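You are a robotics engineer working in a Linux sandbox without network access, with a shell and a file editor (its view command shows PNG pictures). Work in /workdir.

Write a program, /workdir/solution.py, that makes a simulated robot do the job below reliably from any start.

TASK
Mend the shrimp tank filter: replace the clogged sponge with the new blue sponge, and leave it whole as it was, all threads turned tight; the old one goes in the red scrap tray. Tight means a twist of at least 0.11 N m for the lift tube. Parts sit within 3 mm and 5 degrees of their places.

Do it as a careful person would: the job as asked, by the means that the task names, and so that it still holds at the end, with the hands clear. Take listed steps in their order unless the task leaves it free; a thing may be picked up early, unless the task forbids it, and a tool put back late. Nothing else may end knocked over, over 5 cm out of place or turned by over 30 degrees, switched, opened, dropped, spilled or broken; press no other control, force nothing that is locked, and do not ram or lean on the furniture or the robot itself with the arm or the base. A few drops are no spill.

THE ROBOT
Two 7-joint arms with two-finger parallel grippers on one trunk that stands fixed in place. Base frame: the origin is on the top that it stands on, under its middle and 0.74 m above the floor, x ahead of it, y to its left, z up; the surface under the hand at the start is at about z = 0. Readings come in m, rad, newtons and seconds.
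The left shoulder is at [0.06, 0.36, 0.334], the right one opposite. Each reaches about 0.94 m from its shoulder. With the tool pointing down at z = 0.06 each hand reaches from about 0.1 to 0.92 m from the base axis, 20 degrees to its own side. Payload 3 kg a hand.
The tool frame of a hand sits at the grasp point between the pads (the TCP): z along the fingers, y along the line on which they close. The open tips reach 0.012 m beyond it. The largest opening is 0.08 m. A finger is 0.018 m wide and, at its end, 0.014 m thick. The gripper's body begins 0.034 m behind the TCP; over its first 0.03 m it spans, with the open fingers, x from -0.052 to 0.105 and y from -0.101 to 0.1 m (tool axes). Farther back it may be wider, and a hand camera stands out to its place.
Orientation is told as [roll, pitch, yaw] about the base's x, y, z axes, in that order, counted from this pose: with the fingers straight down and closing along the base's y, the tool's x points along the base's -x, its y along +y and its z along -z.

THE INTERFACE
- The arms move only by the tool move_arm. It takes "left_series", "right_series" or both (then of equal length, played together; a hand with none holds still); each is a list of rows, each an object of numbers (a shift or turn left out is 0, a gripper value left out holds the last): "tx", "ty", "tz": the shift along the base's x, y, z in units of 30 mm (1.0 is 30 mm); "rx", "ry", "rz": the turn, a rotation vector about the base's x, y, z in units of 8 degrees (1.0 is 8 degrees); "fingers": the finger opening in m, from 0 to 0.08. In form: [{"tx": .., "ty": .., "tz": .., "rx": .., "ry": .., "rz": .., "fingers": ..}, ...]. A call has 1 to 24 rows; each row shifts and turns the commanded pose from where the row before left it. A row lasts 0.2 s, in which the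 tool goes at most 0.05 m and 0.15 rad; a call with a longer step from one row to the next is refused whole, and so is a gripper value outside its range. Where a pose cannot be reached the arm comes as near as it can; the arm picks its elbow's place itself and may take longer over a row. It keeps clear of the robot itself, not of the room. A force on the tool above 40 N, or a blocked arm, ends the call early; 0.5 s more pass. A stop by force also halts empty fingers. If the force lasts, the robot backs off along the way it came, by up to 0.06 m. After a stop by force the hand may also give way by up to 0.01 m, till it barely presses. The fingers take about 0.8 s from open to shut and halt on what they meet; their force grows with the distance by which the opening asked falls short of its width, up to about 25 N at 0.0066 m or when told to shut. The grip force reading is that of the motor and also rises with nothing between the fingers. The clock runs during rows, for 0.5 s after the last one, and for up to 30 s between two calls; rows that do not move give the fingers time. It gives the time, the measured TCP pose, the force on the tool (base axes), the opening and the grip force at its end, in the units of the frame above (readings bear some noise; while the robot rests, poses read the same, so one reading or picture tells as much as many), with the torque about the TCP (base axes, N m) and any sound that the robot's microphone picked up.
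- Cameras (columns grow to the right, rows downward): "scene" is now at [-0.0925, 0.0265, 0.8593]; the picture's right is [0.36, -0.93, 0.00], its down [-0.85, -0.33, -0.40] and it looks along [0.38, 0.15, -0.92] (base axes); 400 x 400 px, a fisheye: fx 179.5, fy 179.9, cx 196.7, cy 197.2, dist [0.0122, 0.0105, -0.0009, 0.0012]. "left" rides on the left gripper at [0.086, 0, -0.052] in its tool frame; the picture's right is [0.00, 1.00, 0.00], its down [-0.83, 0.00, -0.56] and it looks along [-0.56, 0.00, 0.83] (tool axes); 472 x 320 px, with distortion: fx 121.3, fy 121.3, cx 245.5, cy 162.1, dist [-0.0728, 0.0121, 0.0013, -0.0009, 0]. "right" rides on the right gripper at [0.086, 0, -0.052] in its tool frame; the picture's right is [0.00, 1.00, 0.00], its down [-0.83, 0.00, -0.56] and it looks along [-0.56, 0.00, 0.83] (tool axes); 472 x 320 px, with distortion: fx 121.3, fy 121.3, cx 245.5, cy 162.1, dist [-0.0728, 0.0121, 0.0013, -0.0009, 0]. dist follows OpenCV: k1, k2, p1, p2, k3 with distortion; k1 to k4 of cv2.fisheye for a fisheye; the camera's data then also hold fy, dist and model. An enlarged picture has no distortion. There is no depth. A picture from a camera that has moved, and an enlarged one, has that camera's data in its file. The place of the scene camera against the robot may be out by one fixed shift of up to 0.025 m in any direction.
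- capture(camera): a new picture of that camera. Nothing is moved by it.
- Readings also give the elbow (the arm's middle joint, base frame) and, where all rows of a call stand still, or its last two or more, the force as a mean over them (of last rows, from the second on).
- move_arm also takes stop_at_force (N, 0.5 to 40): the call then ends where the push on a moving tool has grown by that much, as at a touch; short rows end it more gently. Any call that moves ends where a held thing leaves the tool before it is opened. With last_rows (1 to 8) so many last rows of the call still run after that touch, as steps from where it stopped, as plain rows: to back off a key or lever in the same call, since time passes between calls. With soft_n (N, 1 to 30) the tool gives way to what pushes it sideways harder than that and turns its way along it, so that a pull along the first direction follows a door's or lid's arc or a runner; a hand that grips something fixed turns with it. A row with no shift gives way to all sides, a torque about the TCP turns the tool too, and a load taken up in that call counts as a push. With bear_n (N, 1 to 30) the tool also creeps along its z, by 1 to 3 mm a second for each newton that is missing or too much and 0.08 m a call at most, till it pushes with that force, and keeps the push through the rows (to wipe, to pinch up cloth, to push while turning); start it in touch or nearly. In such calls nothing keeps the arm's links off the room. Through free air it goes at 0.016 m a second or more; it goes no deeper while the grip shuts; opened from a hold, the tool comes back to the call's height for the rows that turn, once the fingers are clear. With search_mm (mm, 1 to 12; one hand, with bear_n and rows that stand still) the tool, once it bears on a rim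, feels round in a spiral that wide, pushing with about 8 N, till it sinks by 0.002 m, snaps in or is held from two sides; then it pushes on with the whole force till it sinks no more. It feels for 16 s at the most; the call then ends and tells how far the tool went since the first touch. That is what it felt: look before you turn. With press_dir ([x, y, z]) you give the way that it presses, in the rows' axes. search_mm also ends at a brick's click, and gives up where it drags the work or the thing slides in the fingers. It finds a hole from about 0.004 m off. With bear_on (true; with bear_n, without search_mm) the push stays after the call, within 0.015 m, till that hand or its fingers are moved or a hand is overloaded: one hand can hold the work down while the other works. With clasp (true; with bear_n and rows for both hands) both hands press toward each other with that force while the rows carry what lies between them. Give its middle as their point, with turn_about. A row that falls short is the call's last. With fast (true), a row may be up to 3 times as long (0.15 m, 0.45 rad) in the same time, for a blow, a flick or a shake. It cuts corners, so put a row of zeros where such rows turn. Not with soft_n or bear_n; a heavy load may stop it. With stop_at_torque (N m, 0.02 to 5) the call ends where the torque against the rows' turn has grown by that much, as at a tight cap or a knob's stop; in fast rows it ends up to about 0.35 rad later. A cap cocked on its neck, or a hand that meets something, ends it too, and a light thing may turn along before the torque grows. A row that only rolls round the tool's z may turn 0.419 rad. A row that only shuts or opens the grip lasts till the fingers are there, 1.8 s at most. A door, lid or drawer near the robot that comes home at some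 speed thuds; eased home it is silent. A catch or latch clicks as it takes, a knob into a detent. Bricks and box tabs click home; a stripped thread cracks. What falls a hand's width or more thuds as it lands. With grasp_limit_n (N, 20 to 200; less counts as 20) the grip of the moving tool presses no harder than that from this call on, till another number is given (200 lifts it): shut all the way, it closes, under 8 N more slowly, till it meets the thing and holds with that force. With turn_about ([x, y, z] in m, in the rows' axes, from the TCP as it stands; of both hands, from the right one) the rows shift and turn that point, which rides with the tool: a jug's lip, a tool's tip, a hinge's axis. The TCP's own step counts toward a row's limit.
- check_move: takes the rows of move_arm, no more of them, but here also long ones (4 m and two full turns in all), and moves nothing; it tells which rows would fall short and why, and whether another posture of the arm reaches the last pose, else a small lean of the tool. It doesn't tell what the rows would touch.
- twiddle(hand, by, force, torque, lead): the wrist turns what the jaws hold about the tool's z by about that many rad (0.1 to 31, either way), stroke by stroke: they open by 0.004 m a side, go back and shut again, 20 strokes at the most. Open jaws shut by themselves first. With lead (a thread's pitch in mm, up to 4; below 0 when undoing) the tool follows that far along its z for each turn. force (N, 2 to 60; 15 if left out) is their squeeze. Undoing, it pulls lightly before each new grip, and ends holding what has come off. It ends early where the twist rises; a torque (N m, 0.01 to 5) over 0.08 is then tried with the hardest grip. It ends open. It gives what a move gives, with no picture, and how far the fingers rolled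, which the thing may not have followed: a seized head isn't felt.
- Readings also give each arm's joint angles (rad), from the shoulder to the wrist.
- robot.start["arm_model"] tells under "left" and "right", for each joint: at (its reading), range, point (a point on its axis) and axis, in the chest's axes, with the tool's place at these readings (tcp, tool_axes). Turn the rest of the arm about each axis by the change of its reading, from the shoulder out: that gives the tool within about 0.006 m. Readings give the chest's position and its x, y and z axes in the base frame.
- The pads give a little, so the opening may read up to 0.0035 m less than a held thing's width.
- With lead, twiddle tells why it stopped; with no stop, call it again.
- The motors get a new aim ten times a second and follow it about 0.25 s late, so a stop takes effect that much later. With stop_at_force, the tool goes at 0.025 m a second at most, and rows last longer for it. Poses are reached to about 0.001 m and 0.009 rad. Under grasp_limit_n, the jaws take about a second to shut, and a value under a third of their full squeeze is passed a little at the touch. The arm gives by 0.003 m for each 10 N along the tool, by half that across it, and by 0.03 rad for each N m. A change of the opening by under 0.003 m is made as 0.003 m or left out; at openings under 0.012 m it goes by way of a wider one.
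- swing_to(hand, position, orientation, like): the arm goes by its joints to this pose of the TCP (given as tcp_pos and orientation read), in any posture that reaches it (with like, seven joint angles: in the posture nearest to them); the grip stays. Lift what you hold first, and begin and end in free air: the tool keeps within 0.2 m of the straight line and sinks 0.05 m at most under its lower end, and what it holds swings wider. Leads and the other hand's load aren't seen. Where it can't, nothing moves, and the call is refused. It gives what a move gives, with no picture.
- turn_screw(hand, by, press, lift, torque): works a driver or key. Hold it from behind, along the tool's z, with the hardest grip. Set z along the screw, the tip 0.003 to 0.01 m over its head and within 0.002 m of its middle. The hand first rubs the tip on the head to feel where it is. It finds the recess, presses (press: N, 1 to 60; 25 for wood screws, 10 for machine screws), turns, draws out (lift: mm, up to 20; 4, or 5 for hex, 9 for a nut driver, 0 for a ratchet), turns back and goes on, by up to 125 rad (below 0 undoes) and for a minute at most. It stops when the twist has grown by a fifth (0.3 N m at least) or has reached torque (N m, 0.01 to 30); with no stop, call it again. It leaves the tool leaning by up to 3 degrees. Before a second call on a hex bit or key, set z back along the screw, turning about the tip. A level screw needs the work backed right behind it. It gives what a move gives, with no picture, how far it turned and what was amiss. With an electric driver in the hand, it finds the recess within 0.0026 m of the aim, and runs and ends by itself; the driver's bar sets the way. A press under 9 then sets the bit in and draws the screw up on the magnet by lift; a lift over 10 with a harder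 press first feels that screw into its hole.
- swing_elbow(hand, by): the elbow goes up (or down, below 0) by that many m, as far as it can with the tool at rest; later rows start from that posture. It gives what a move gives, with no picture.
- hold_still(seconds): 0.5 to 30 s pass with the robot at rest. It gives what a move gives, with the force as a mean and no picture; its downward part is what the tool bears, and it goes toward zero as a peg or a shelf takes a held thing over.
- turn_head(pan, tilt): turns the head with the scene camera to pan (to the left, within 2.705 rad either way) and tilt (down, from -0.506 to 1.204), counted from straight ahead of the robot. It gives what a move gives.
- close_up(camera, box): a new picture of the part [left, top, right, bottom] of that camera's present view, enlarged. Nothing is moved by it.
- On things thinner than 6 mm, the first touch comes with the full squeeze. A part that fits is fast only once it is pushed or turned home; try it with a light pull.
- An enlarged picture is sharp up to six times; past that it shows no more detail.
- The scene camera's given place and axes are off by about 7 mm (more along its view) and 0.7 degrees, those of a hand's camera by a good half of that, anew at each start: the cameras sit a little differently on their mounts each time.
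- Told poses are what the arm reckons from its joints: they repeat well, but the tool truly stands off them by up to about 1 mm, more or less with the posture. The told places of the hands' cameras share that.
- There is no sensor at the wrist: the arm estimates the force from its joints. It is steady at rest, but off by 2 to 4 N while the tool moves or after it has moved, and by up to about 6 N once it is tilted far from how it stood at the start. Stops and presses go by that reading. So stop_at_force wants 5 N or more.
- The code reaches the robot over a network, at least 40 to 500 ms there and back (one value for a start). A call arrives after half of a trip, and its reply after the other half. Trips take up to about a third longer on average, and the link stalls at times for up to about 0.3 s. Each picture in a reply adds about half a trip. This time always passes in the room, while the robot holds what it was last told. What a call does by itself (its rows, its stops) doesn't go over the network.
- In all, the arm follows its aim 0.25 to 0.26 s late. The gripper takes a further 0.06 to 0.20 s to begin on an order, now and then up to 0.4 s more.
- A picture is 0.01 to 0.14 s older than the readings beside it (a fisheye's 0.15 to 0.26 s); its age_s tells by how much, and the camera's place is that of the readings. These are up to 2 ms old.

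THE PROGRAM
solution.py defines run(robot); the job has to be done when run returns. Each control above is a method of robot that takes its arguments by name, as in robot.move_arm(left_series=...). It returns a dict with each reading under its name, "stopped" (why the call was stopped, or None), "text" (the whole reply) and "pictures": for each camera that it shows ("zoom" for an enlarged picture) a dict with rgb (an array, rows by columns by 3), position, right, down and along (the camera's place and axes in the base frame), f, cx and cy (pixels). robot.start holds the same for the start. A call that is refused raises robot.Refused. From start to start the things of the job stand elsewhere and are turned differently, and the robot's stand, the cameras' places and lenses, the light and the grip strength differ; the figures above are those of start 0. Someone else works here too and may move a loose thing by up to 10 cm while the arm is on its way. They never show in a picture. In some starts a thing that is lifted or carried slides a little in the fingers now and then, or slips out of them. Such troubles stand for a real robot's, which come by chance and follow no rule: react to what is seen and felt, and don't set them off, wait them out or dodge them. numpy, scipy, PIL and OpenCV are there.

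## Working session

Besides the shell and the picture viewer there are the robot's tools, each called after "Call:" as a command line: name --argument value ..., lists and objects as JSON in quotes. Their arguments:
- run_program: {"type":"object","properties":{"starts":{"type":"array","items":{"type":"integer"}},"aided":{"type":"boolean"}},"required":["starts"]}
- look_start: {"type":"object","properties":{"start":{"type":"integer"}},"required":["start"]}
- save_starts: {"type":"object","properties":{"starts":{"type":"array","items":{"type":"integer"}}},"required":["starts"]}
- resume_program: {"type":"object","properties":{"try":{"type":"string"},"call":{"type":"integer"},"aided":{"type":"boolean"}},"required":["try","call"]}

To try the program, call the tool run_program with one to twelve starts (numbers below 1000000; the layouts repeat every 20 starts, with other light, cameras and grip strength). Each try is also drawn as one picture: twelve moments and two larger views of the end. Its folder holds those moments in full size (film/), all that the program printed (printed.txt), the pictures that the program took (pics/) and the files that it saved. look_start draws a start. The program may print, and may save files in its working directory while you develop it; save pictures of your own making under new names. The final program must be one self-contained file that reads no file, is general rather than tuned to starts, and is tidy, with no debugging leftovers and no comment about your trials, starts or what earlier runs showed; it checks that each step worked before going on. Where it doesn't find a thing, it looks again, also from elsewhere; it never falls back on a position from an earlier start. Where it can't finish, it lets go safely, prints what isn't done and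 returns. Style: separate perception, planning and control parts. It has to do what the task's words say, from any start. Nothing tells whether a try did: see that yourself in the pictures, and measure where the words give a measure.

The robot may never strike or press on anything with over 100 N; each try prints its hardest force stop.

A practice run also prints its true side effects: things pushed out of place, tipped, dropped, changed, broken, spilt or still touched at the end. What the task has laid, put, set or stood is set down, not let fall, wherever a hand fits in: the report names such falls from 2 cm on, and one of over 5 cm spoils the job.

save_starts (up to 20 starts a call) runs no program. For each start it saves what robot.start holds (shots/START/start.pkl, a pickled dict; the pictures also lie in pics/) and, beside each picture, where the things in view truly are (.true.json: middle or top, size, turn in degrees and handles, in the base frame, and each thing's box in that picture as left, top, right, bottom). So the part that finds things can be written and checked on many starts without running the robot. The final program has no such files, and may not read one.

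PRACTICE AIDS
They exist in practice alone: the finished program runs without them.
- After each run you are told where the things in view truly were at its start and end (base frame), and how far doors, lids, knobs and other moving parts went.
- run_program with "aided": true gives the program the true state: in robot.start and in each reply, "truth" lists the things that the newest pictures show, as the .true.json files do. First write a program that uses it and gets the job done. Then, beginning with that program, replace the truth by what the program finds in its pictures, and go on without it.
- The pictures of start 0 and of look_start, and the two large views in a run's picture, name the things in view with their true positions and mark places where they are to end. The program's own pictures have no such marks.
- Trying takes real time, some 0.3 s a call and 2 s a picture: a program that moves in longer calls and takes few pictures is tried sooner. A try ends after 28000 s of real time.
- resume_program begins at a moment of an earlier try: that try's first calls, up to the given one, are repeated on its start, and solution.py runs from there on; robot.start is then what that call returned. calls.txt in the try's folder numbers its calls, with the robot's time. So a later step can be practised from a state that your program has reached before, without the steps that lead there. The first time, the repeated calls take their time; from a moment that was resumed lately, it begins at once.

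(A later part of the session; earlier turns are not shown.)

```bash
cd /workdir && cat src/d_arm.py src/e_look.py
```

```text
# ======================================================================================
# Control
# ======================================================================================

FINGERS_DOWN = np.diag([-1.0, 1.0, -1.0])
ROW_TIME = 0.2
FULL_GRIP = 200
CLAMPING = 9.0  # N: a squeeze over this tells that the jaws have met something hard


def row(shift, turn=(0.0, 0.0, 0.0)):
    values = np.r_[shift / 0.03, np.degrees(turn) / 8]
    return dict(zip(("tx", "ty", "tz", "rx", "ry", "rz"), map(float, values)))


def kind_of_stop(text):
    if not text:
        return None
    return "slip" if "left the tool" in text else "torque" if "torque" in text else "push"


class Arms:
    """Moves the right hand by poses, and keeps the left arm out of its way."""

    def __init__(self, robot):
        self.robot = robot
        self.reading = robot.start
        self.limit = FULL_GRIP
        self.sync(math.pi)

    @property
    def pos(self):
        return np.array(self.reading["right_tcp_pos"])

    @property
    def frame(self):
        return Rotation.from_euler("xyz", self.reading["right_orientation"]).as_matrix() @ FINGERS_DOWN

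    @property
    def opening(self):
        return self.reading["right_opening"]

    @property
    def squeeze(self):
        return self.reading["right_finger_force"]

    def weigh(self):
        """The upward force on the hand at rest."""
        self.reading = self.robot.hold_still(seconds=0.5)
        return self.reading.get("right_mean force", self.reading["right_force"])[2]

    def sync(self, near=None):
        """Takes the measured pose as the one aimed at, with the heading counted from near."""
        near = self.aim.heading if near is None else near
        frame = self.aim_frame = self.frame
        self.aim = Pose(self.pos, near + wrap(math.atan2(frame[0, 1], -frame[1, 1]) - near),
                        math.atan2(frame[2, 0], -frame[2, 2]))

    def rows_through(self, poses):
        rows, pos, frame = [], self.aim.pos, self.aim_frame
        for pose in poses:
            new = tool_axes(pose.heading, pose.tilt)
            rows.append(row(pose.pos - pos, Rotation.from_matrix(new @ frame.T).as_rotvec()))
            pos, frame = pose.pos, new
        return rows

    def can_reach(self, poses):
        steps = []
        for a, b in zip([self.aim] + poses, poses):
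            count = 1 + int(turn_between(a, b) / 2.0)
            steps += [between(a, b, (k + 1) / count) for k in range(count)]
        try:
            return "fall short" not in self.robot.check_move(right_series=self.rows_through(steps))["text"]
        except self.robot.Refused:
            return False

    def play(self, poses, **options):
        """Runs through poses, a row each, and tells the kind of stop if there was one."""
        for first in range(0, len(poses), 24):
            batch = poses[first:first + 24]
            self.reading = self.robot.move_arm(right_series=self.rows_through(batch), **options)
            if self.reading["stopped"]:
                self.sync((self.aim.heading + batch[-1].heading) / 2)
                return kind_of_stop(self.reading["stopped"])
            self.aim, self.aim_frame = batch[-1], tool_axes(batch[-1].heading, batch[-1].tilt)
        return None

    def line(self, goal, speed=0.16, spin=0.65, **options):
        count = 1 + int(max(np.linalg.norm(goal.pos - self.aim.pos) / speed, turn_between(goal, self.aim) / spin) / ROW_TIME)
        steps = np.r_[0.4, np.ones(count), 0.4] if count > 3 else np.ones(count)
        return self.play([between(self.aim, goal, u) for u in np.cumsum(steps) / steps.sum()], **options)

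    def miss(self, goal):
        """How far the hand is from a pose, in distance and in angle."""
        turn = Rotation.from_matrix(tool_axes(goal.heading, goal.tilt) @ self.frame.T).magnitude()
        return np.linalg.norm(goal.pos - self.pos), turn

    def fingers(self, opening, limit=FULL_GRIP):
        options = {} if limit == self.limit else {"grasp_limit_n": limit}
        self.limit = limit
        for _ in range(3):
            self.reading = self.robot.move_arm(right_series=[{"fingers": float(np.clip(opening, 0.0, 0.08))}], **options)
            if not self.reading["stopped"]:
                return
            self.sync()

    def pinch(self, opening):
        """Shuts to an exact opening, trying again where the jaws miss it."""
        asked = opening
        for _ in range(10):
            self.fingers(asked)
            error = self.opening - opening
            if abs(error) < 0.0007 and self.squeeze < CLAMPING / 2:
                return
            asked -= np.clip(error, -0.0002, 0.0002)
            self.fingers(opening + 0.016)
        raise Setback("the jaws do not stop at the opening asked")

    def draw_in_left(self, shoulder):
        shift = shoulder + [0.30, -0.03, 0.17] - self.reading["left_tcp_pos"]
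        count = 1 + int(np.linalg.norm(shift) / 0.03)
        self.reading = self.robot.move_arm(left_series=[row(shift / count)] * count)

    def stow_left(self, azimuth):
        """Stands the left arm upright, with its narrow side toward an azimuth."""
        model = self.robot.start["arm_model"]["left"]
        joints = [-azimuth, -0.25, 0.0, 0.7, 0.0, 1.9, 0.0]
        frame, pos = np.array(model["tool_axes"]).T, np.array(model["tcp"])
        for k in reversed(range(7)):
            turn = turned(np.array(model["axis"][k]) * (joints[k] - model["at"][k]))
            frame, pos = turn @ frame, turn @ (pos - model["point"][k]) + model["point"][k]
        try:
            self.reading = self.robot.swing_to(
                hand="left", position=(pos + self.robot.start["chest position"]).tolist(),
                orientation=Rotation.from_matrix(frame @ FINGERS_DOWN).as_euler("xyz").tolist(), like=joints)
        except self.robot.Refused as refusal:
            print(f"The left arm stays where it is: {refusal}")


class Eye:
    """Takes pictures with the right hand's camera."""

    def __init__(self, robot, arms):
        self.robot, self.arms = robot, arms
        self.mount = np.zeros(6)
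        self.first = self.view(robot.start["pictures"]["right"])

    def view(self, picture):
        return View(picture, self.arms.pos, self.arms.frame, self.arms.opening, self.mount)

    def wide(self):
        return self.view(self.robot.capture(camera="right")["pictures"]["right"])

    def close(self, bodies, margin):
        """An enlarged view of bodies and a margin round them."""
        points = np.vstack([hull_points(body) for body in bodies])
        points = (points[:, None] + margin * np.vstack([np.eye(3)[:2], -np.eye(3)[:2]])).reshape(-1, 3)
        first = self.first
        first.seat_camera(self.mount)
        pixels = first.project(first.tool_pos + (points - self.arms.pos) @ self.arms.frame @ first.tool_frame.T)
        low, high = np.clip(pixels.min(0), 0, first.size), np.clip(pixels.max(0), 0, first.size)
        half = first.size / 2 * np.clip(1.1 * ((high - low) / first.size).max(), 1 / 6, 0.99)
        centre = np.clip((low + high) / 2, half, first.size - half)
        box = [int(v) for v in np.r_[centre - half, centre + half]]
        return self.view(self.robot.close_up(camera="right", box=box)["pictures"]["zoom"])


GOOD_MATCH, CLEAR_MATCH, SURE_MATCH = 0.55, 0.62, 0.7
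LOOKOUTS = [Pose(np.array([0.40, 0.12, 0.36]), deg(135), deg(15)),
            Pose(np.array([0.36, 0.09, 0.36]), deg(225), deg(15)),
            Pose(np.array([0.24, 0.10, 0.36]), deg(225), deg(15))]
FURTHER_LOOKOUTS = [Pose(np.array([0.42, -0.15, 0.33]), deg(135), deg(25)),
                    Pose(np.array([0.33, 0.20, 0.33]), deg(150), deg(30)),
                    Pose(np.array([0.25, 0.02, 0.33]), deg(170), deg(35))]


class Hand:
    """Safe moves of the right hand, and the looks that keep the world's picture true."""

    def __init__(self, robot):
        self.arms = Arms(robot)
        self.eye = Eye(robot, self.arms)
        self.world = World(robot.start)

    # ---- moving

    def cloud(self, opening=None):
        return hand_points(max(self.arms.opening, opening or 0.0), self.world.hold)

    def line(self, goal, **options):
        """A straight move; tells whether it got there without a touch. A felt slip is checked by eye."""
        for _ in range(6):
            stop = self.arms.line(goal, **options)
            if stop != "slip":
                return stop is None
            if self.world.hold:
                self.check_hold()
        raise Setback("the grip keeps slipping")

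    def go(self, goal, within=0.0012, **options):
        for _ in range(4):
            if not self.line(goal, **options):
                raise Setback("the hand met something")
            distance, turn = self.arms.miss(goal)
            if distance < within and turn < 0.012:
                return
            self.arms.sync()
        if distance > 0.004 or turn > 0.03:
            raise Setback("the arm fell short")

    def route(self, goal, then=(), opening=None):
        """A clear route to a pose which the arm can follow, and from there through further poses, or None."""
        for route in islice(clear_routes(self.world, self.arms.aim, goal, self.cloud(opening)), 4):
            if self.arms.can_reach([*route, goal, *then]):
                return route
        return None

    def follow(self, route):
        for pose in route:
            self.go(pose, within=0.002, speed=0.12)

    def visit(self, goal):
        """Goes to a pose if there is a way, and tells whether there was."""
        route = self.route(goal)
        self.follow(route or [])
        return route is not None

    def approach(self, poses, rise, opening=None):
        """Goes to hover over the first of the poses that the arm can reach, and returns it, or None."""
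        for pose in varied(poses):
            route = self.route(raised(pose, rise), [pose], opening)
            if route is not None:
                self.follow(route)
                return pose
        return None

    def rise(self, height, speed=0.06):
        self.arms.sync()
        self.go(raised(self.arms.aim, height), within=0.003, speed=speed)

    # ---- looking

    def held(self):
        hold = self.world.hold
        return [held_body(hold, self.arms.pos, self.arms.frame)] if hold else []

    def jaws_fit(self, part):
        """Whether the jaws stand as wide as a hard part is where it is gripped."""
        return abs(self.arms.opening - part.grip.shut) < 0.004

    def match_hold(self):
        part, (guess,) = self.world.hold.part, self.held()
        view = self.eye.close([guess], 0.006)
        stem = [standing(FOOT, self.world.filter)]
        near = fit_held(view, part, guess, stem)
        if near.score > SURE_MATCH + 0.05:
            return near
        far = fit_held(view, part, guess, stem, wide=True)
        return far if far.score > max(near.score + 0.03, SURE_MATCH) else near

    def check_hold(self):
        """Sees that the part is still in the hand, and how it sits there now."""
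        world, arms = self.world, self.arms
        hold, (guess,) = world.hold, self.held()
        part, match = hold.part, self.match_hold()
        if not (match.score > CLEAR_MATCH if part.soft else self.jaws_fit(part)):
            world.hold = None
            raise Setback(f"the {part.name} has slipped from the hand")
        if match.score > GOOD_MATCH:
            world.hold = hold_of(part, match.body, arms.pos, arms.frame)
            if abs(world.hold.tilt - hold.tilt) < deg(7 if part.soft else 1.5):
                (body,) = moved([guess], middle(part, match.body) - middle(part, guess))
                world.hold = hold_of(part, body, arms.pos, arms.frame)

    def match_filter(self, pos, reach):
        bodies, blockers = self.world.filter_bodies(pos), [*self.world.loose.values(), *self.held()]
        view = self.eye.close(bodies, reach)
        return view, fit_level(view, bodies, reach, blockers)

    def check_filter(self, reach=0.006):
        """Measures the filter's place anew and returns the view."""
        view, match = self.match_filter(self.world.filter, reach)
        if match.score < GOOD_MATCH:
            self.world.filter_moved = True
            raise Setback("the filter is not where it was")
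        self.world.filter = match.body.pos * [1, 1, 0]
        return view

    def match_part(self, part, spot, reach):
        spot = np.r_[spot[:2], TRAY_FLOOR * self.world.in_tray(spot)]
        view = self.eye.close([standing(part.shape, spot)], reach + (0.025 if part is TUBE else 0.005))
        return fit_loose(view, part, spot, reach, self.world.bodies([part]) + self.held())

    def match_on_stem(self, view, part, height):
        """Measures a part that should sit on the stem at about this height."""
        guess = standing(part.shape, self.world.filter + UP * height)
        blockers = [b for b in self.world.filter_bodies() if b.shape is not part.shape]
        shifts = shift_grid(0.004, 0.0005, UP)
        guess = moved([guess], shifts[edge_scores(view, [guess], shifts, 0.0005, blockers).argmax()])[0]
        return fit_level(view, [guess], 0.002, blockers, rise=0.002)

    def spot_filter(self, wide):
        world = self.world
        spots = [s for s in world.table.spots(wide, "grey", 0.05, 0.01) if wide.shows(hull_points(standing(FOOT, s))).mean() > 0.5]
        matches = [fit_level(wide, world.filter_bodies(spot), 0.05, self.held()) for spot in spots[:10]]
        for rough in sorted(matches, key=lambda m: -m.score)[:3]:
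            if rough.score > 0.4:
                _, match = self.match_filter(rough.body.pos, 0.01)
                if match.score > GOOD_MATCH:
                    world.filter, world.filter_moved = match.body.pos * [1, 1, 0], False
                    return

    def spot_part(self, wide, part):
        world = self.world
        for spot in world.table.spots(wide, part.colour, part.radius, min(part.height / 2, 0.02), world.bodies())[:4]:
            matches = [(side, self.match_part(side, spot, 0.03 if part is TUBE else 0.016)) for side in sides_of(part)]
            side, match = max(matches, key=lambda found: found[1].score)
            centre = middle(side, match.body)[None]
            if match.score > CLEAR_MATCH and all(body_gap(body, centre) > 0.004 for body in world.bodies()):
                world.loose[side] = match.body
                return

    def spot_on_stem(self, part):
        """Looks whether a part that was lost has stayed on the stem, in its place or caught above it."""
        world = self.world
        if not world.fits_next(part):
            return
        view = self.eye.close(world.filter_bodies() + [standing(part.shape, world.filter + UP * STEM_TOP)], 0.004)
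        heights = (part.seat + THREAD_LENGTH,) if part is TUBE else (part.seat, SHOULDER, STEM_TOP - 0.005)
        matches = [(side, self.match_on_stem(view, side, height)) for side in sides_of(part) for height in heights]
        part, match = max(matches, key=lambda found: found[1].score)
        above = match.body.pos[2] - part.seat
        if match.score > CLEAR_MATCH and above > -0.003:
            if part is TUBE:
                world.tube_rise = above
            if part is TUBE or above < 0.005:
                world.stack.append(part)
            else:
                world.loose[part] = match.body

    def all_found(self):
        world = self.world
        return not (world.filter_moved or world.tray is None or world.missing())

    def spot_missing(self, wide):
        world = self.world
        world.tray = world.tray or world.table.find_tray(wide)
        if world.filter_moved:
            self.spot_filter(wide)
        for part in world.missing():
            self.spot_part(wide, part)

    def review(self):
        """Notices loose things that have been moved, as far as the camera sees from here. Returns the view."""
        world, wide = self.world, self.eye.wide()
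        for part, body in list(world.loose.items()):
            centre = middle(part, body)
            points = centre + 0.5 * (hull_points(body) - centre)
            points = points[wide.shows(points, world.bodies([part]) + self.held())]
            if len(points) > 20 and world.table.coloured(wide, "bare", points).mean() > 0.5:
                del world.loose[part]
                self.spot_part(wide, part)
        if world.tray is not None:
            points = world.tray.pos + shift_grid(0.05, 0.01, level(world.tray.azimuth), level(world.tray.azimuth + math.pi / 2))
            points = points[wide.shows(points, world.bodies() + self.held())] + UP * TRAY_FLOOR
            if len(points) > 20 and world.table.coloured(wide, "bare", points).mean() > 0.15:
                world.tray = world.table.find_tray(wide)
        if not self.all_found():
            raise Setback("something has been moved")
        return wide
```

```bash
cd /workdir && sed -n 1,300p src/f_job.py
```

```text
PRESS = 0.0085  # aiming this far into the tube pushes the foot on the table with about 15 N, so that it cannot turn
SPREAD = 0.28  # the share of that by which the pushing arm strays outward
SOFT_GRIP = 22  # N: with this grip the fingers slip on the tube at about 0.25 N m, twice the twist that is asked
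STALL_TORQUE = 0.25
TUBE_CLEAR = 0.04
NUDGES = [np.zeros(3)] + [r * level(a) for r, count in ((0.0013, 5), (0.0026, 8))
                          for a in np.linspace(0, 2 * math.pi, count, endpoint=False)]


class Job(Hand):
    """The steps of the job. The next one is always chosen from what is known, so any can be taken again."""

    def __init__(self, robot):
        super().__init__(robot)
        self.robot = robot
        self.far_views = []
        self.calibrated = False
        self.twists = None
        self.cocked = False
        self.checked = False

    def next_step(self):
        world, hold = self.world, self.world.hold
        if not world.mapped:
            return self.survey
        if not self.all_found():
            return self.search
        if not self.calibrated:
            return self.calibrate
        if hold and hold.part is OLD:
            return self.scrap
        if hold:
            return self.mount if world.scrapped() and world.fits_next(hold.part) and fit_for_stem(world, hold) else self.park
        if TUBE in world.stack and (OLD in world.stack or self.cocked):
            return self.unscrew
        if UPTURNED in world.stack:
            return self.turn_over
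        if world.next_to_take():
            return partial(self.take, world.next_to_take())
        if not world.tight:
            return self.tighten
        return None if self.checked else self.inspect

    # ---- getting to know the scene

    def survey(self):
        world, arms = self.world, self.arms
        arms.draw_in_left(world.left_shoulder)
        arms.stow_left(deg(-40))
        for k, pose in enumerate(LOOKOUTS + FURTHER_LOOKOUTS):
            if (k < len(LOOKOUTS) or not self.all_found()) and self.visit(pose):
                wide = self.eye.wide()
                world.table.add(wide)
                self.spot_missing(wide)
                if world.filter is not None:
                    view, match = self.match_filter(world.filter, 0.016)
                    if match.score > GOOD_MATCH:
                        self.far_views.append(view)
        if not self.all_found():
            raise Setback("not everything is to be seen")
        world.draw_map()
        away = world.filter - world.left_shoulder
        arms.stow_left(math.atan2(away[1], away[0]))

    def search(self):
        world = self.world
        self.rise(max(0.0, 0.25 - self.arms.pos[2]), speed=0.12)
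        about = [Pose(world.filter + UP * 0.23, world.bearing(world.filter) + deg(turn), 0.0) for turn in (100, 190, 280)]
        for pose in [self.arms.aim, *about, *LOOKOUTS, *FURTHER_LOOKOUTS]:
            if self.visit(pose):
                self.spot_missing(self.eye.wide())
                if not world.filter_moved:
                    for part in world.missing():
                        self.spot_on_stem(part)
                if self.all_found():
                    return
        raise Setback("not everything is to be seen")

    def calibrate(self):
        """Looks at the filter from all round, to learn how the camera sits on the hand."""
        world = self.world
        low, high = self.twist_range()
        views = []
        for heading in (high, (low + high) / 2, low):
            if not self.visit(Pose(world.filter + UP * 0.225, heading, 0.0)):
                raise Setback("there is no way round the filter")
            world.table.add(self.eye.wide())
            views.append(self.eye.close(world.filter_bodies(), 0.012))
        mount, matches = fit_mount(views + self.far_views, world.filter_bodies())
        if min(match.score for match in matches[:3]) < GOOD_MATCH:
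            world.filter_moved, self.far_views = True, []
            raise Setback("the views of the filter do not agree")
        self.eye.mount, world.filter, self.calibrated = mount, matches[2].body.pos * [1, 1, 0], True
        world.draw_map()

    def twist_range(self):
        """The least and the greatest heading between which the hand can turn the tube."""
        world = self.world
        if self.twists is None or span(self.twists[0], world.filter) > 0.012:
            tried = world.bearing(world.filter) + np.radians(np.arange(90, 351, 20))
            poses = [placing(usual_hold(TUBE), world.filter + UP * TUBE.seat, heading) for heading in tried]
            labels, count = ndimage.label([
                world.clearance(placed_points(hand_points(TUBE.grip.wide), pose), (FOOT,)) > 0.003
                and self.route(raised(pose, 0.06), [pose]) is not None for pose in poses])
            run = tried[labels == np.bincount(labels[labels > 0]).argmax()] if count else []
            if len(run) < 4:
                raise Setback("there is no room to turn the tube")
            self.twists = world.filter, run[0] + deg(10), run[-1] - deg(10)
        return self.twists[1:]

    # ---- the thread

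    def measure_tube(self):
        """Measures where the stem is and how far up its thread the tube stands."""
        world = self.world
        match = self.match_on_stem(self.check_filter(), TUBE, TUBE.seat + world.tube_rise)
        if match.score < GOOD_MATCH:
            world.stack.remove(TUBE)
            raise Setback("the tube is not on the stem")
        world.tube_rise = match.body.pos[2] - TUBE.seat

    def grip_tube(self, heading, limit=FULL_GRIP):
        """Takes a new grip on the tube, true to the stem's axis."""
        world, arms = self.world, self.arms

        def pose():
            return placing(usual_hold(TUBE), world.filter + UP * (TUBE.seat + world.tube_rise), heading)

        if np.linalg.norm(arms.pos - pose().pos) > 0.008:
            if not self.visit(raised(pose(), 0.055)):
                raise Setback("there is no way to the tube")
            arms.fingers(TUBE.grip.wide)
            self.measure_tube()
            self.go(raised(pose(), 0.055))
            self.lower(pose())
        else:
            self.go(pose()._replace(heading=arms.aim.heading))
            self.go(pose(), spin=1.9)
        self.measure_tube()
        if span(arms.pos, world.filter) > 0.0006:
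            self.go(pose(), within=0.0007)
        arms.fingers(0.0, limit)
        if not self.jaws_fit(TUBE):
            raise Setback("the fingers have missed the tube")

    def twist(self, heading, spin, press=PRESS, **options):
        """Turns the gripped tube along its thread, with a push that keeps the foot still.

        Tells whether it was stopped, and how far the push has slid the fingers down the tube.
        """
        world, arms = self.world, self.arms
        hold, start, height = world.hold or usual_hold(TUBE), arms.aim, arms.pos[2]
        foot = start.pos + tool_axes(start.heading, start.tilt) @ hold.offset
        foot = foot - press * (UP + SPREAD * level(world.bearing(world.filter)))
        path = np.linspace(start.heading, heading, 2 + int(abs(heading - start.heading) / spin / ROW_TIME))
        poses = [placing(hold, foot + UP * THREAD_LEAD * (h - start.heading), h) for h in path]
        stop = arms.line(poses[0], speed=0.025) or arms.play(poses[1:], **options)
        if not stop:
            arms.line(poses[-1]._replace(pos=arms.pos + UP * 0.0003))
        travel = THREAD_LEAD * (arms.aim.heading - start.heading)
        world.tube_rise = np.clip(world.tube_rise + travel, -0.001, THREAD_LENGTH)
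        return bool(stop), height + travel - arms.pos[2]

    def let_go_of_tube(self):
        self.arms.fingers(TUBE_CLEAR, self.arms.limit)
        self.arms.sync()
        self.world.hold = None

    def unscrew(self):
        world, arms = self.world, self.arms
        low, high = self.twist_range()
        world.tight = False
        needed = (THREAD_LENGTH - world.tube_rise) / THREAD_LEAD + deg(100)
        for stroke in range(1, math.ceil((needed + deg(1000)) / (high - low)) + 1):
            self.grip_tube(low)
            load = arms.weigh()
            stopped, _ = self.twist(high, 1.2)
            if not stopped and stroke * (high - low) > needed and self.tube_comes_off(load):
                return
            self.let_go_of_tube()
        raise Setback("the tube does not come off")

    def tube_comes_off(self, load):
        """Pulls lightly, and goes on to lift the tube if the filter neither weighs on it nor comes along."""
        world, arms = self.world, self.arms
        start = arms.aim
        arms.line(raised(start, 0.004), speed=0.01)
        if arms.weigh() > load - 4.0:
            arms.line(raised(start, 0.012), speed=0.02)
            world.stack.remove(TUBE)
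            world.hold = usual_hold(TUBE)
            bodies = world.filter_bodies()
            view = self.eye.close(bodies, 0.006)
            down, up = (fit_level(view, moved(bodies, UP * lift), 0.003, self.held()) for lift in (0.0, 0.010))
            if down.score > up.score:
                self.cocked = False
                self.lift_clear()
                return True
            world.stack.append(TUBE)
        arms.line(start, speed=0.01)
        return False

    def screw_on(self, low):
        """One stroke down the thread. Tells whether the tube has come to stand so fast that the fingers slip on it."""
        world, arms = self.world, self.arms
        while arms.aim.heading > low + deg(3):
            free = max(deg(40), (world.tube_rise - 0.0012) / THREAD_LEAD)
            press = PRESS / 2 if world.hold else PRESS
            stopped, slid = self.twist(max(low, arms.aim.heading - free), 0.65, press, stop_at_torque=STALL_TORQUE)
            if (stopped or slid > 0.0015) and not world.hold:
                if arms.aim.heading < low + deg(12):
                    break
                if self.twist(arms.aim.heading - deg(20), 0.4)[1] > 0.0009:
                    return True
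            elif stopped:
                break
        return False

    def tighten(self):
        """Screws the tube down, stroke by stroke, until it is seen to be seated and has stalled in two grips."""
        world, arms = self.world, self.arms
        low, high = self.twist_range()
        idle, stalls = 0.0, 0
        for _ in range(30):
            if not world.hold:
                self.grip_tube(high, SOFT_GRIP)
            before, start = world.tube_rise, arms.aim.heading
            stalls += self.screw_on(low)
            swept = start - arms.aim.heading
            self.let_go_of_tube()
            self.measure_tube()
            idle = idle + swept if before - world.tube_rise < 0.4 * swept * THREAD_LEAD else 0.0
            if world.tube_rise < 0.003 and (stalls > 1 or idle > deg(600)):
                world.tight = True
                self.rise(0.055)
                return
            if stalls > 1 or idle > deg(700):
                break
        self.cocked = True
        raise Setback("the tube does not run down its thread")

    # ---- taking and leaving

    def lower(self, pose):
        if not self.line(pose, stop_at_force=8):
            raise Setback("the hand met something on its way down")
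        self.go(pose)

    def touch_down(self, pose):
        """Lowers the held part, gently at the last, until it rests at about this pose."""
        if not self.line(raised(pose, 0.004), stop_at_force=8) and self.arms.pos[2] > pose.pos[2] + 0.008:
            raise Setback(f"the {self.world.hold.part.name} met something on its way down")
        self.line(raised(pose, -0.001 if self.world.hold.part.soft else -0.002), speed=0.005, stop_at_force=6)

    def release(self, rise):
        part, self.world.hold = self.world.hold.part, None
        self.arms.fingers(release_opening(part))
        self.rise(rise)

    def lift_clear(self):
        """Lifts the held part clear of the stem or the table, and sees that it is still there."""
        for _ in range(3):
            (body,) = self.held()
            floor = STEM_TOP + 0.01 if span(body.pos, self.world.filter) < 0.03 else 0.02
            short = floor - hull_points(body)[:, 2].min()
            if short > 0:
                self.rise(short, speed=0.04)
            self.check_hold()
            if short < 0.003:
                return

    def measure(self, part, reach):
        """Looks where exactly a part is."""
        world, body = self.world, self.world.body_of(part)
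        if part in world.stack:
            self.check_filter()
            return
        if world.on_stem(body.pos):
            match = self.match_on_stem(self.eye.close([body], reach), part, body.pos[2])
        else:
            match = self.match_part(part, middle(part, body), reach)
        if match.score < GOOD_MATCH:
            del world.loose[part]
            raise Setback(f"the {part.name} is not where it was")
        world.loose[part] = match.body

    def close_in(self, part, options, opening):
        """Brings the open jaws round a part, by eye, and tells whether there was a way."""
        world, body = self.world, self.world.body_of(part)
        on_stem = world.on_stem(body.pos)
        rise = max(0.05, STEM_TOP + 0.01 - body.pos[2]) if on_stem else 0.05
        poses = rank_poses(world, options, hand_points(opening), rise, (part, FOOT) if on_stem else (part,))
        pose = self.approach(poses, rise, opening)
        if pose is None:
            return False
        self.arms.fingers(opening)
        self.review()
        for height, reach in [(rise, 0.014)] + [(0.0, 0.008)] * (not on_stem):
```

```bash
cd /workdir && sed -n 301,560p src/f_job.py; cat src/z_dev.py src/x_drop.py
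```

```text
            self.measure(part, reach)
            last, body = body, world.body_of(part)
            shift, alike = middle(part, body) - middle(part, last), body.axes[:, 2] @ last.axes[:, 2]
            if np.linalg.norm(shift) > reach or (abs(alike) if part.soft else alike) < math.cos(deg(12)):
                raise Setback(f"the {part.name} has moved")
            if height or span(shift, 0) > 0.002:
                pose = pose._replace(pos=pose.pos + shift * [1, 1, 0])
                self.go(raised(pose, height), within=0.0008)
                self.lower(pose)
        return True

    def take(self, part):
        world, arms, body = self.world, self.arms, self.world.body_of(part)
        on_stem = world.on_stem(body.pos)
        options = [option for hold in holds_for(part, on_stem) for option in upright_options(world, hold, body.pos)]
        if lean_of(body) > UPRIGHT or not self.close_in(part, options, part.grip.wide):
            if on_stem:
                raise Setback(f"there is no way to the {part.name}")
            if not self.close_in(part, stand_up_options(world, part, body), part.grip.wide):
                return self.drag_clear(part)
        if part.soft and on_stem:
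            arms.pinch(SLIDING_GRIP)
        else:
            arms.fingers(part.grip.shut if part.soft else 0.0)
        hold = hold_of(part, world.body_of(part), arms.pos, arms.frame)
        world.forget(part)
        if not (part.soft or self.jaws_fit(part)):
            raise Setback(f"the fingers have missed the {part.name}")
        world.hold = hold
        if part.soft and on_stem:
            self.draw_off(arms.aim)
        self.lift_clear()

    def drag_clear(self, part):
        """Moves a part that cannot be taken properly where it lies to a place with more room."""
        world, arms = self.world, self.arms
        if not self.close_in(part, dragging_options(world, part, world.loose[part]), 0.08):
            raise Setback(f"there is no way to the {part.name}")
        arms.fingers(0.0, SOFT_GRIP)
        depth = max(0.017, arms.pos[2] - hull_points(world.loose[part])[:, 2].min())
        world.forget(part)
        self.rise(0.04)
        pose = self.hover_over_free_spot(Hold(part, -depth * arms.frame[2], arms.aim.tilt), 0.08)
        self.line(pose, stop_at_force=6)
        arms.fingers(0.08)
        self.rise(0.05)

    def turn_over(self):
        """Takes the upturned plate off the stem from the side, so that the hand can swing it nearly right way up."""
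        world, arms = self.world, self.arms
        self.take(UPTURNED)
        world.hold = hold_of(PLATE, upended(UPTURNED, self.held()[0], PLATE.shape), arms.pos, arms.frame)

    def draw_off(self, start):
        """Draws a sponge up the shank in a grip too light to clamp it there, and then takes it firmly."""
        world, arms, part = self.world, self.arms, self.world.hold.part
        for _ in range(4):
            short = SHOULDER + 0.011 - self.held()[0].pos[2]
            if arms.squeeze > CLAMPING:
                break
            if short < 0.009:
                arms.fingers(part.grip.shut)
                if arms.squeeze < CLAMPING:
                    return
                break
            self.line(raised(arms.aim, short), speed=0.08)
            self.check_hold()
        arms.line(start, stop_at_force=8)
        world.hold = None
        raise Setback(f"the {part.name} clings to the stem")

    def set_down(self, pose):
        """Sets the held part down from where it hovers over a pose, and sees where it has come to stand."""
        world, part = self.world, self.world.hold.part
        spot = held_body(resting_hold(world.hold), pose.pos, tool_axes(pose.heading, pose.tilt)).pos
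        self.review()
        self.check_hold()
        pose = placing(resting_hold(world.hold), spot, pose.heading)
        upright = abs(pose.tilt - world.hold.tilt) < deg(20)
        self.go(raised(pose, max(0.01, self.arms.pos[2] - pose.pos[2])))
        self.touch_down(pose)
        self.release(0.05)
        if part is OLD:
            world.laid_in_tray = world.in_tray(spot)
        if upright:
            world.loose[part] = standing(part.shape, spot)
            self.measure(part, 0.008)

    def hover_over_free_spot(self, hold, opening):
        for spot in free_spots(self.world, hold.part):
            poses = rank_poses(self.world, upright_options(self.world, hold, spot), self.cloud(opening), 0.03)
            pose = self.approach(poses, 0.03, opening)
            if pose is not None:
                return pose
        raise Setback(f"there is no place for the {hold.part.name}")

    def park(self):
        hold = resting_hold(self.world.hold)
        self.set_down(self.hover_over_free_spot(hold, release_opening(hold.part)))

    def scrap(self):
        world, opening = self.world, release_opening(OLD)
        poses = rank_poses(world, tray_options(world, resting_hold(world.hold)), self.cloud(opening), 0.0, least=0.001)
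        pose = self.approach(poses, 0.045)
        if pose is not None:
            self.set_down(pose)
        elif abs(world.hold.tilt) > deg(25):
            self.park()
        else:
            raise Setback("there is no way into the tray")

    def feel_down(self, heading, top, bottom):
        """Takes the held part's underside down the stem between two heights, trying round about if it catches."""
        world = self.world
        for nudge in NUDGES:
            self.go(placing(world.hold, world.filter + nudge + UP * top, heading), within=0.0007, speed=0.02)
            free = self.line(placing(world.hold, world.filter + nudge + UP * bottom, heading), speed=0.01, stop_at_force=6)
            if world.hold.part.soft or not free:
                self.check_hold()
            if free and self.held()[0].pos[2] < bottom + 0.0035:
                return nudge
            self.rise(max(0.0, top - self.held()[0].pos[2]), speed=0.02)
            if not fit_for_stem(world, world.hold):
                break
        raise Setback(f"the {world.hold.part.name} does not go on the stem")

    def lead_down(self, heading):
        """Eases the grip on a sponge while it rests on the stem's shoulder, and wiggles it on and down the shank."""
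        world, arms, hold = self.world, self.arms, self.world.hold
        arms.line(placing(hold, world.filter + 0.003 * level(heading) + UP * (SHOULDER - 0.0005), heading), speed=0.02)
        arms.fingers(SLIDING_GRIP)
        sway = 0.0012 * level(heading + math.pi / 2)
        arms.play([placing(hold, world.filter + sway * math.sin(k * math.pi / 2) + UP * (SHOULDER - 0.001 * k), heading)
                   for k in range(9)])
        match = self.match_hold()
        if match.score > GOOD_MATCH + 0.05 and match.body.pos[2] < SHOULDER - 0.003 and arms.squeeze < CLAMPING:
            seat = placing(hold, world.filter + UP * hold.part.seat, heading)
            for _ in range(3):
                if arms.line(seat, stop_at_force=8) != "slip":
                    break

    def mount(self):
        world, arms, part = self.world, self.arms, self.world.hold.part
        above = STEM_TOP + 0.008
        rise = above - part.seat
        options = upright_options(world, world.hold, world.filter + UP * part.seat)
        if part is TUBE:
            options = [(placing(world.hold, world.filter + UP * part.seat, self.twist_range()[1]), 0.0)]
        poses = rank_poses(world, options, hand_points(release_opening(part)), rise, (FOOT,))
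        pose = next((p for p in varied(poses) if self.route(raised(p, rise), [p]) is not None), None)
        if pose is None:
            raise Setback(f"there is no way to the stem for the {part.name}")
        hover = raised(pose, rise)
        sidesteps = [0.06 * level(pose.heading + deg(a)) for a in (180, 135, 225, 90, 270)] if part.soft else []
        if not any(self.visit(hover._replace(pos=hover.pos + step)) for step in sidesteps + [np.zeros(3)]):
            raise Setback(f"there is no way to the stem for the {part.name}")
        self.check_hold()
        self.review()
        self.check_filter()
        if not self.visit(placing(world.hold, world.filter + UP * above, pose.heading)):
            raise Setback(f"there is no way to the stem for the {part.name}")
        self.check_hold()
        if not fit_for_stem(world, world.hold):
            return
        if part is TUBE:
            nudge = self.feel_down(pose.heading, above, STEM_TOP - 0.0025)
            self.touch_down(placing(world.hold, world.filter + nudge + UP * (part.seat + THREAD_LENGTH), pose.heading))
            world.stack.append(TUBE)
            world.tube_rise = THREAD_LENGTH
            return self.tighten()
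        if part.soft:
            self.feel_down(pose.heading, above, SHOULDER + 0.006)
            self.lead_down(pose.heading)
        else:
            nudge = self.feel_down(pose.heading, above, SHOULDER - 0.007)
            self.touch_down(placing(world.hold, world.filter + nudge + UP * part.seat, pose.heading))
        self.release(max(0.03, pose.pos[2] + rise - arms.pos[2]))
        self.spot_on_stem(part)
        if part not in world.stack:
            raise Setback(f"the {part.name} is not in its place")

    # ---- the end, and setbacks

    def inspect(self):
        """Stands clear, and sees that the filter is whole and the clogged sponge still in the tray."""
        if not any(self.visit(pose) for pose in LOOKOUTS):
            raise Setback("there is no way to stand clear")
        self.review()
        self.check_filter()
        self.checked = True

    def back_off(self):
        """After a setback: frees the hand and lifts it to where it can look about."""
        world, arms = self.world, self.arms
        arms.sync()
        if world.hold and (world.hold.part in world.stack or (world.hold.part.soft and arms.squeeze > CLAMPING)):
            world.hold = None
        if world.hold:
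            self.lift_clear()
            return
        arms.fingers(min(0.08, max(0.05, arms.opening + 0.016)))
        near_filter = world.filter is not None and span(arms.pos, world.filter) < 0.06
        self.rise(max(0.0, (0.225 if near_filter else 0.11) - arms.pos[2]))

    def undone(self):
        world = self.world
        left = [] if world.scrapped() else ["the clogged sponge is not in the scrap tray"]
        left += [f"the {part.name} is not in its place" for part in REBUILT if part not in world.stack]
        return left + ([] if world.tight else ["the lift tube is not tightened over the new sponge"])

    def give_up(self):
        """Leaves nothing in the hand."""
        try:
            if self.world.hold:
                self.park()
        except (Setback, self.robot.Refused):
            self.arms.sync()
            if self.world.hold:
                self.arms.line(raised(self.arms.aim, 0.002 - hull_points(self.held()[0])[:, 2].min()), stop_at_force=6)
                self.arms.fingers(0.08)
                self.arms.line(raised(self.arms.aim, 0.08))

    def do(self):
        setbacks, shaken = Counter(), False
        for _ in range(150):
            step = self.back_off if shaken else self.next_step()
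            if step is None or max(setbacks.values(), default=0) > 5:
                break
            try:
                step()
                shaken = False
            except (Setback, self.robot.Refused) as setback:
                print(f"Setback: {setback}.")
                setbacks[str(setback)] += 1
                shaken = True
        if self.undone():
            self.give_up()
            print("Not done: " + "; ".join(self.undone()) + ".")
        else:
            print("The filter is mended and the clogged sponge is in the scrap tray.")


def run(robot):
    Job(robot).do()


# ---------------- development wrapper (never part of the final file) ----------------
import pickle, traceback, time
np.set_printoptions(precision=1, suppress=True, linewidth=200)
TN = {TUBE: 'lift tube', PLATE: 'filter top plate', WHITE: 'white sponge', OLD: 'clogged sponge', NEW: 'blue sponge', UPTURNED: 'filter top plate'}
class Spy:
    def __init__(s, robot):
        s.r = robot; s.start = robot.start; s.Refused = robot.Refused; s.truth = {}; s.clock = 0; s.log = []; s.lines = []; s.job = None; s.n = 0; s.tag = []; s.brief = []; s.states = {}
        s.note(robot.start)
    def note(s, r):
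        for x in r.get('truth') or []: s.truth[x['name']] = x
        s.clock = r.get('clock', s.clock)
    def say(s, *a): s.lines.append('%4d %6.1f %s%s' % (s.n, s.clock, ' ' * len(s.tag), ' '.join(map(str, a))))
    def __getattr__(s, name):
        def call(**kw):
            s.n += 1; r = getattr(s.r, name)(**kw); s.note(r)
            if r.get('stopped'): s.say('STOP', name, {k: v for k, v in kw.items() if 'series' not in k}, r['stopped'][:110], r['right_tcp_pos'], r['right_force'])
            for key, c in (r.get('pictures') or {}).items():
                j = s.job; a = j.arms; w = j.world
                s.log.append(dict(tag='/'.join(s.tag), n=s.n, pic={k: v for k, v in c.items() if k != 'rgb'}, jpg=cv2.imencode('.png', c['rgb'])[1], truth=dict(s.truth), fresh=[x['name'] for x in r.get('truth') or []],
                                  pos=a.pos, axes=a.frame, opening=a.opening, held=w.hold and pn(w.hold.part), stack=[pn(p) for p in w.stack], loose={pn(p): (b.pos, b.axes) for p, b in w.loose.items()}, mount=j.eye.mount, filter=w.filter, rise=w.tube_rise))
            return r
        return call
    def t(s, name):
        x = s.truth.get(name); return x and np.array(x['centre'])
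    def tb(s, name):
        x = s.truth.get(name); return '' if not x else '[%s y%d t%d]' % (x['centre'], x['yaw'], x['tilt'])
def mm(v): return np.round(np.asarray(v) * 1000, 1)
def pn(p): return 'upturned' if p is UPTURNED else p.name
PARTS = {pn(p): p for p in TN}
def snapshot(job):
    w = job.world; t = w.table; start = {k: v for k, v in job.robot.start.items() if k not in ('truth', 'text')}
    pic = dict(start['pictures']['right']); pic['rgb'] = np.zeros_like(pic['rgb']); start['pictures'] = {'right': pic}
    import zlib
    return zlib.compress(pickle.dumps(dict(start=start, w={k: getattr(w, k) for k in 'mapped filter filter_moved tube_rise tight laid_in_tray'.split()}, tray=w.tray and tuple(w.tray), stack=[pn(p) for p in w.stack],
        loose={pn(p): (b.pos, b.axes) for p, b in w.loose.items()}, hold=w.hold and (pn(w.hold.part), w.hold.offset, w.hold.tilt), bare=t.bare, room=np.round(t.room * 1000).astype('i2'),
        j={k: getattr(job, k) for k in 'calibrated twists cocked checked'.split()}, mount=job.eye.mount, aim=tuple(job.arms.aim), frame=job.arms.aim_frame, limit=job.arms.limit)))
def restore(spy):
    import zlib, base64
    s = pickle.loads(zlib.decompress(base64.b64decode(STATE))); now = spy.start; spy.start = s['start']; job = Job(spy); w = job.world; t = w.table
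    vars(w).update(s['w']); vars(job).update(s['j']); w.tray = s['tray'] and Tray(*s['tray']); w.stack = [PARTS[n] for n in s['stack']]
    w.loose = {PARTS[n]: Body(PARTS[n].shape, *v) for n, v in s['loose'].items()}; w.hold = s['hold'] and Hold(PARTS[s['hold'][0]], *s['hold'][1:])
    t.bare, t.room = s['bare'], s['room'] / 1000; t.patch = t.cells[(t.bare & (t.room > 0.02)).ravel()][::7]
    job.eye.mount = s['mount']; a = job.arms; a.aim, a.aim_frame, a.limit = Pose(*s['aim']), s['frame'], s['limit']; spy.n = STATE_N
    a.reading = spy.hold_still(seconds=0.5)
    return job
def watch(spy, job):
    w, a = job.world, job.arms
    def err(part, body):
        t = spy.t(TN[part]); return '' if t is None else 'err %s tilt %.0f/%d' % (mm(middle(part, body) - t), math.degrees(lean_of(body)), spy.truth[TN[part]]['tilt'])
    def ferr():
        t = spy.t('sponge filter foot'); return '' if t is None or w.filter is None else 'ferr %s y%d' % (mm((w.filter - t)[:2]), spy.truth['sponge filter foot']['yaw'])
    def rel(p): return p and 'rel %d tilt %d at %s' % (round(math.degrees(p.heading - w.bearing(p.pos))), round(math.degrees(p.tilt)), mm(p.pos))
    def hold():
        h = w.hold
        return h and '%s d%s tilt %.1f op %.4f f%.1f %s' % (h.part.name, mm((h.offset - usual_hold(h.part).offset) @ tool_axes(0, h.part.grip.tilt).T), math.degrees(h.tilt), a.opening, a.squeeze, err(h.part, job.held()[0]))
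    after = dict(lead_down=lambda r, *x: '%s op %.4f f%.1f z %.4f' % (spy.tb(TN[w.hold.part]), a.opening, a.squeeze, a.pos[2]), screw_on=lambda r, *x: r, check_hold=lambda r, *x: hold(), match_filter=lambda r, *x: 'score %.2f' % r[1].score, check_filter=lambda r, *x: ferr(),
                 match_part=lambda r, p, *x: '%s score %.2f %s' % (pn(p), r.score, err(p, r.body)), match_on_stem=lambda r, v, p, *x: '%s score %.2f z %.4f %s' % (pn(p), r.score, r.body.pos[2], err(p, r.body)),
                 approach=lambda r, *x: rel(r), twist=lambda r, *x: '%s slid %.1f head %d z %.4f F %.1f T %s' % (r[0], 1000 * r[1], math.degrees(a.aim.heading), a.pos[2], a.reading['right_force'][2], a.reading['right_wrist_torque'][2]),
                 measure_tube=lambda r, *x: 'rise %.4f %s' % (w.tube_rise, spy.tb('lift tube')), tube_comes_off=lambda r, *x: r, feel_down=lambda r, *x: mm(r),
                 calibrate=lambda r: '%s %s %s range %s' % (mm(job.eye.mount[:3]), np.round(np.degrees(job.eye.mount[3:]), 2).tolist(), ferr(), np.degrees(np.array(job.twists[1:]) - w.bearing(w.filter))),
                 survey=lambda r: '%s tray %s far %d' % (ferr(), None if spy.t('red scrap tray') is None else mm((w.tray.pos - spy.t('red scrap tray'))[:2]), len(job.far_views)))
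    for name in list(after) + 'search draw_off drag_clear turn_over unscrew tighten take park scrap mount inspect back_off give_up review spot_on_stem spot_part'.split():
        def wrapped(*x, name=name, f=getattr(job, name), **k):
            top = not spy.tag
            if top: spy.states[spy.n] = snapshot(job)
            if top: spy.say('==', name, *[pn(p) for p in x], pn(w.hold.part) if w.hold else '')
            if name == 'drag_clear': spy.say('== drag_clear')
            spy.tag.append(name)
            try: r = f(*x, **k)
            except BaseException as e:
                if top: spy.say('!!', repr(e)[:200]); spy.brief.append('%s@%d:%s' % (name, spy.n, str(e)[:60]))
                raise
            finally: spy.tag.pop()
            if name in after: spy.say(name, after[name](r, *x))
            return r
        setattr(job, name, wrapped)
    g = globals(); fh = g['fit_held']
    def fit_held2(*x, **k):
        m = fh(*x, **k); spy.say('fit_held', '%.2f' % m.score, 'lean %.1f' % math.degrees(lean_of(m.body)), k or ''); return m
    g['fit_held'] = fit_held2
def run(robot):
    spy = Spy(robot); g = globals(); job = spy.job = restore(spy) if 'STATE' in g else Job(spy); watch(spy, job); g['print'] = lambda *x: spy.say('PRINT', *x)
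    try:
        if 'PREPARE' in g: spy.tag.append('x'); PREPARE(spy, job); spy.tag.pop()
        job.do()
    except Exception:
        spy.say(traceback.format_exc()); spy.brief.append('CRASH ' + traceback.format_exc()[-300:])
    finally:
        del g['print']
        open('trace.txt', 'w').write('\n'.join(spy.lines) + '\n'); pickle.dump(spy.log, open('log.pkl', 'wb')); pickle.dump(spy.states, open('states.pkl', 'wb'))
        cv2.imwrite('map.png', np.clip(128 + job.world.table.room * 800, 0, 255).astype('u1')[::-1, ::-1])
        print('undone', job.undone(), '|', ' | '.join(b[:45] for b in spy.brief[:10]))


DROP_SEED, DROP_P, DROP_MAX = 1, 0.55, 4
def PREPARE(spy, job):
    w, a = job.world, job.arms
    rng = np.random.default_rng(int(spy.start['pictures']['right']['rgb'].sum()) % 100000 + DROP_SEED)
    follow, seen, state = job.follow, set(), dict(busy=False, n=0)
    def follow2(route):
        h = w.hold
        if h and spy.tag and spy.tag[0] in ('park', 'scrap', 'mount') and not state['busy'] and (h.part.name, spy.tag[0]) not in seen and abs(h.tilt - h.part.grip.tilt) < 0.2 and h.part is not UPTURNED:
            seen.add((h.part.name, spy.tag[0]))
            if state['n'] < DROP_MAX and rng.random() < (DROP_P if not h.part.soft else DROP_P * 0.7):
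                state['busy'] = True
                for k in range(40):
                    r = rng.uniform(0.06, 0.11) if rng.random() < 0.45 else rng.uniform(0.11, 0.22)
                    pos = w.filter + r * level(rng.uniform(0, 2 * math.pi))
                    if w.table.room_at(pos[None])[0] < 0.13 or span(pos, w.left_shoulder) < 0.2 or span(pos, 0) < 0.18: continue
                    tilt = deg(rng.uniform(-42, -25)) if h.part.soft else deg(rng.uniform(0, 40)) if h.part is TUBE else deg(rng.uniform(95, 105)) if k < 25 else 0.5
                    pose = Pose(pos + UP * rng.uniform(0.15, 0.19), w.bearing(pos) + deg(rng.uniform(60, 130) if h.part is not TUBE else rng.uniform(80, 330)), tilt)
                    if w.clearance(placed_points(job.cloud(0.08), pose)) > 0.01 and placed_points(job.cloud(0.08), pose)[:, 2].min() > 0.03 and job.visit(pose):
                        state['n'] += 1; a.fingers(0.08); a.weigh(); a.weigh(); a.fingers(0.0 if not h.part.soft else 0.046); job.eye.wide()
                        spy.say('== DROP', h.part.name, 'at', mm(pos), 'r %.3f' % r, spy.tb(TN[h.part])); state['busy'] = False
                        job.check_hold()
                        raise Setback('dropped but believed held')
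                state['busy'] = False
        follow(route)
    job.follow = follow2
```

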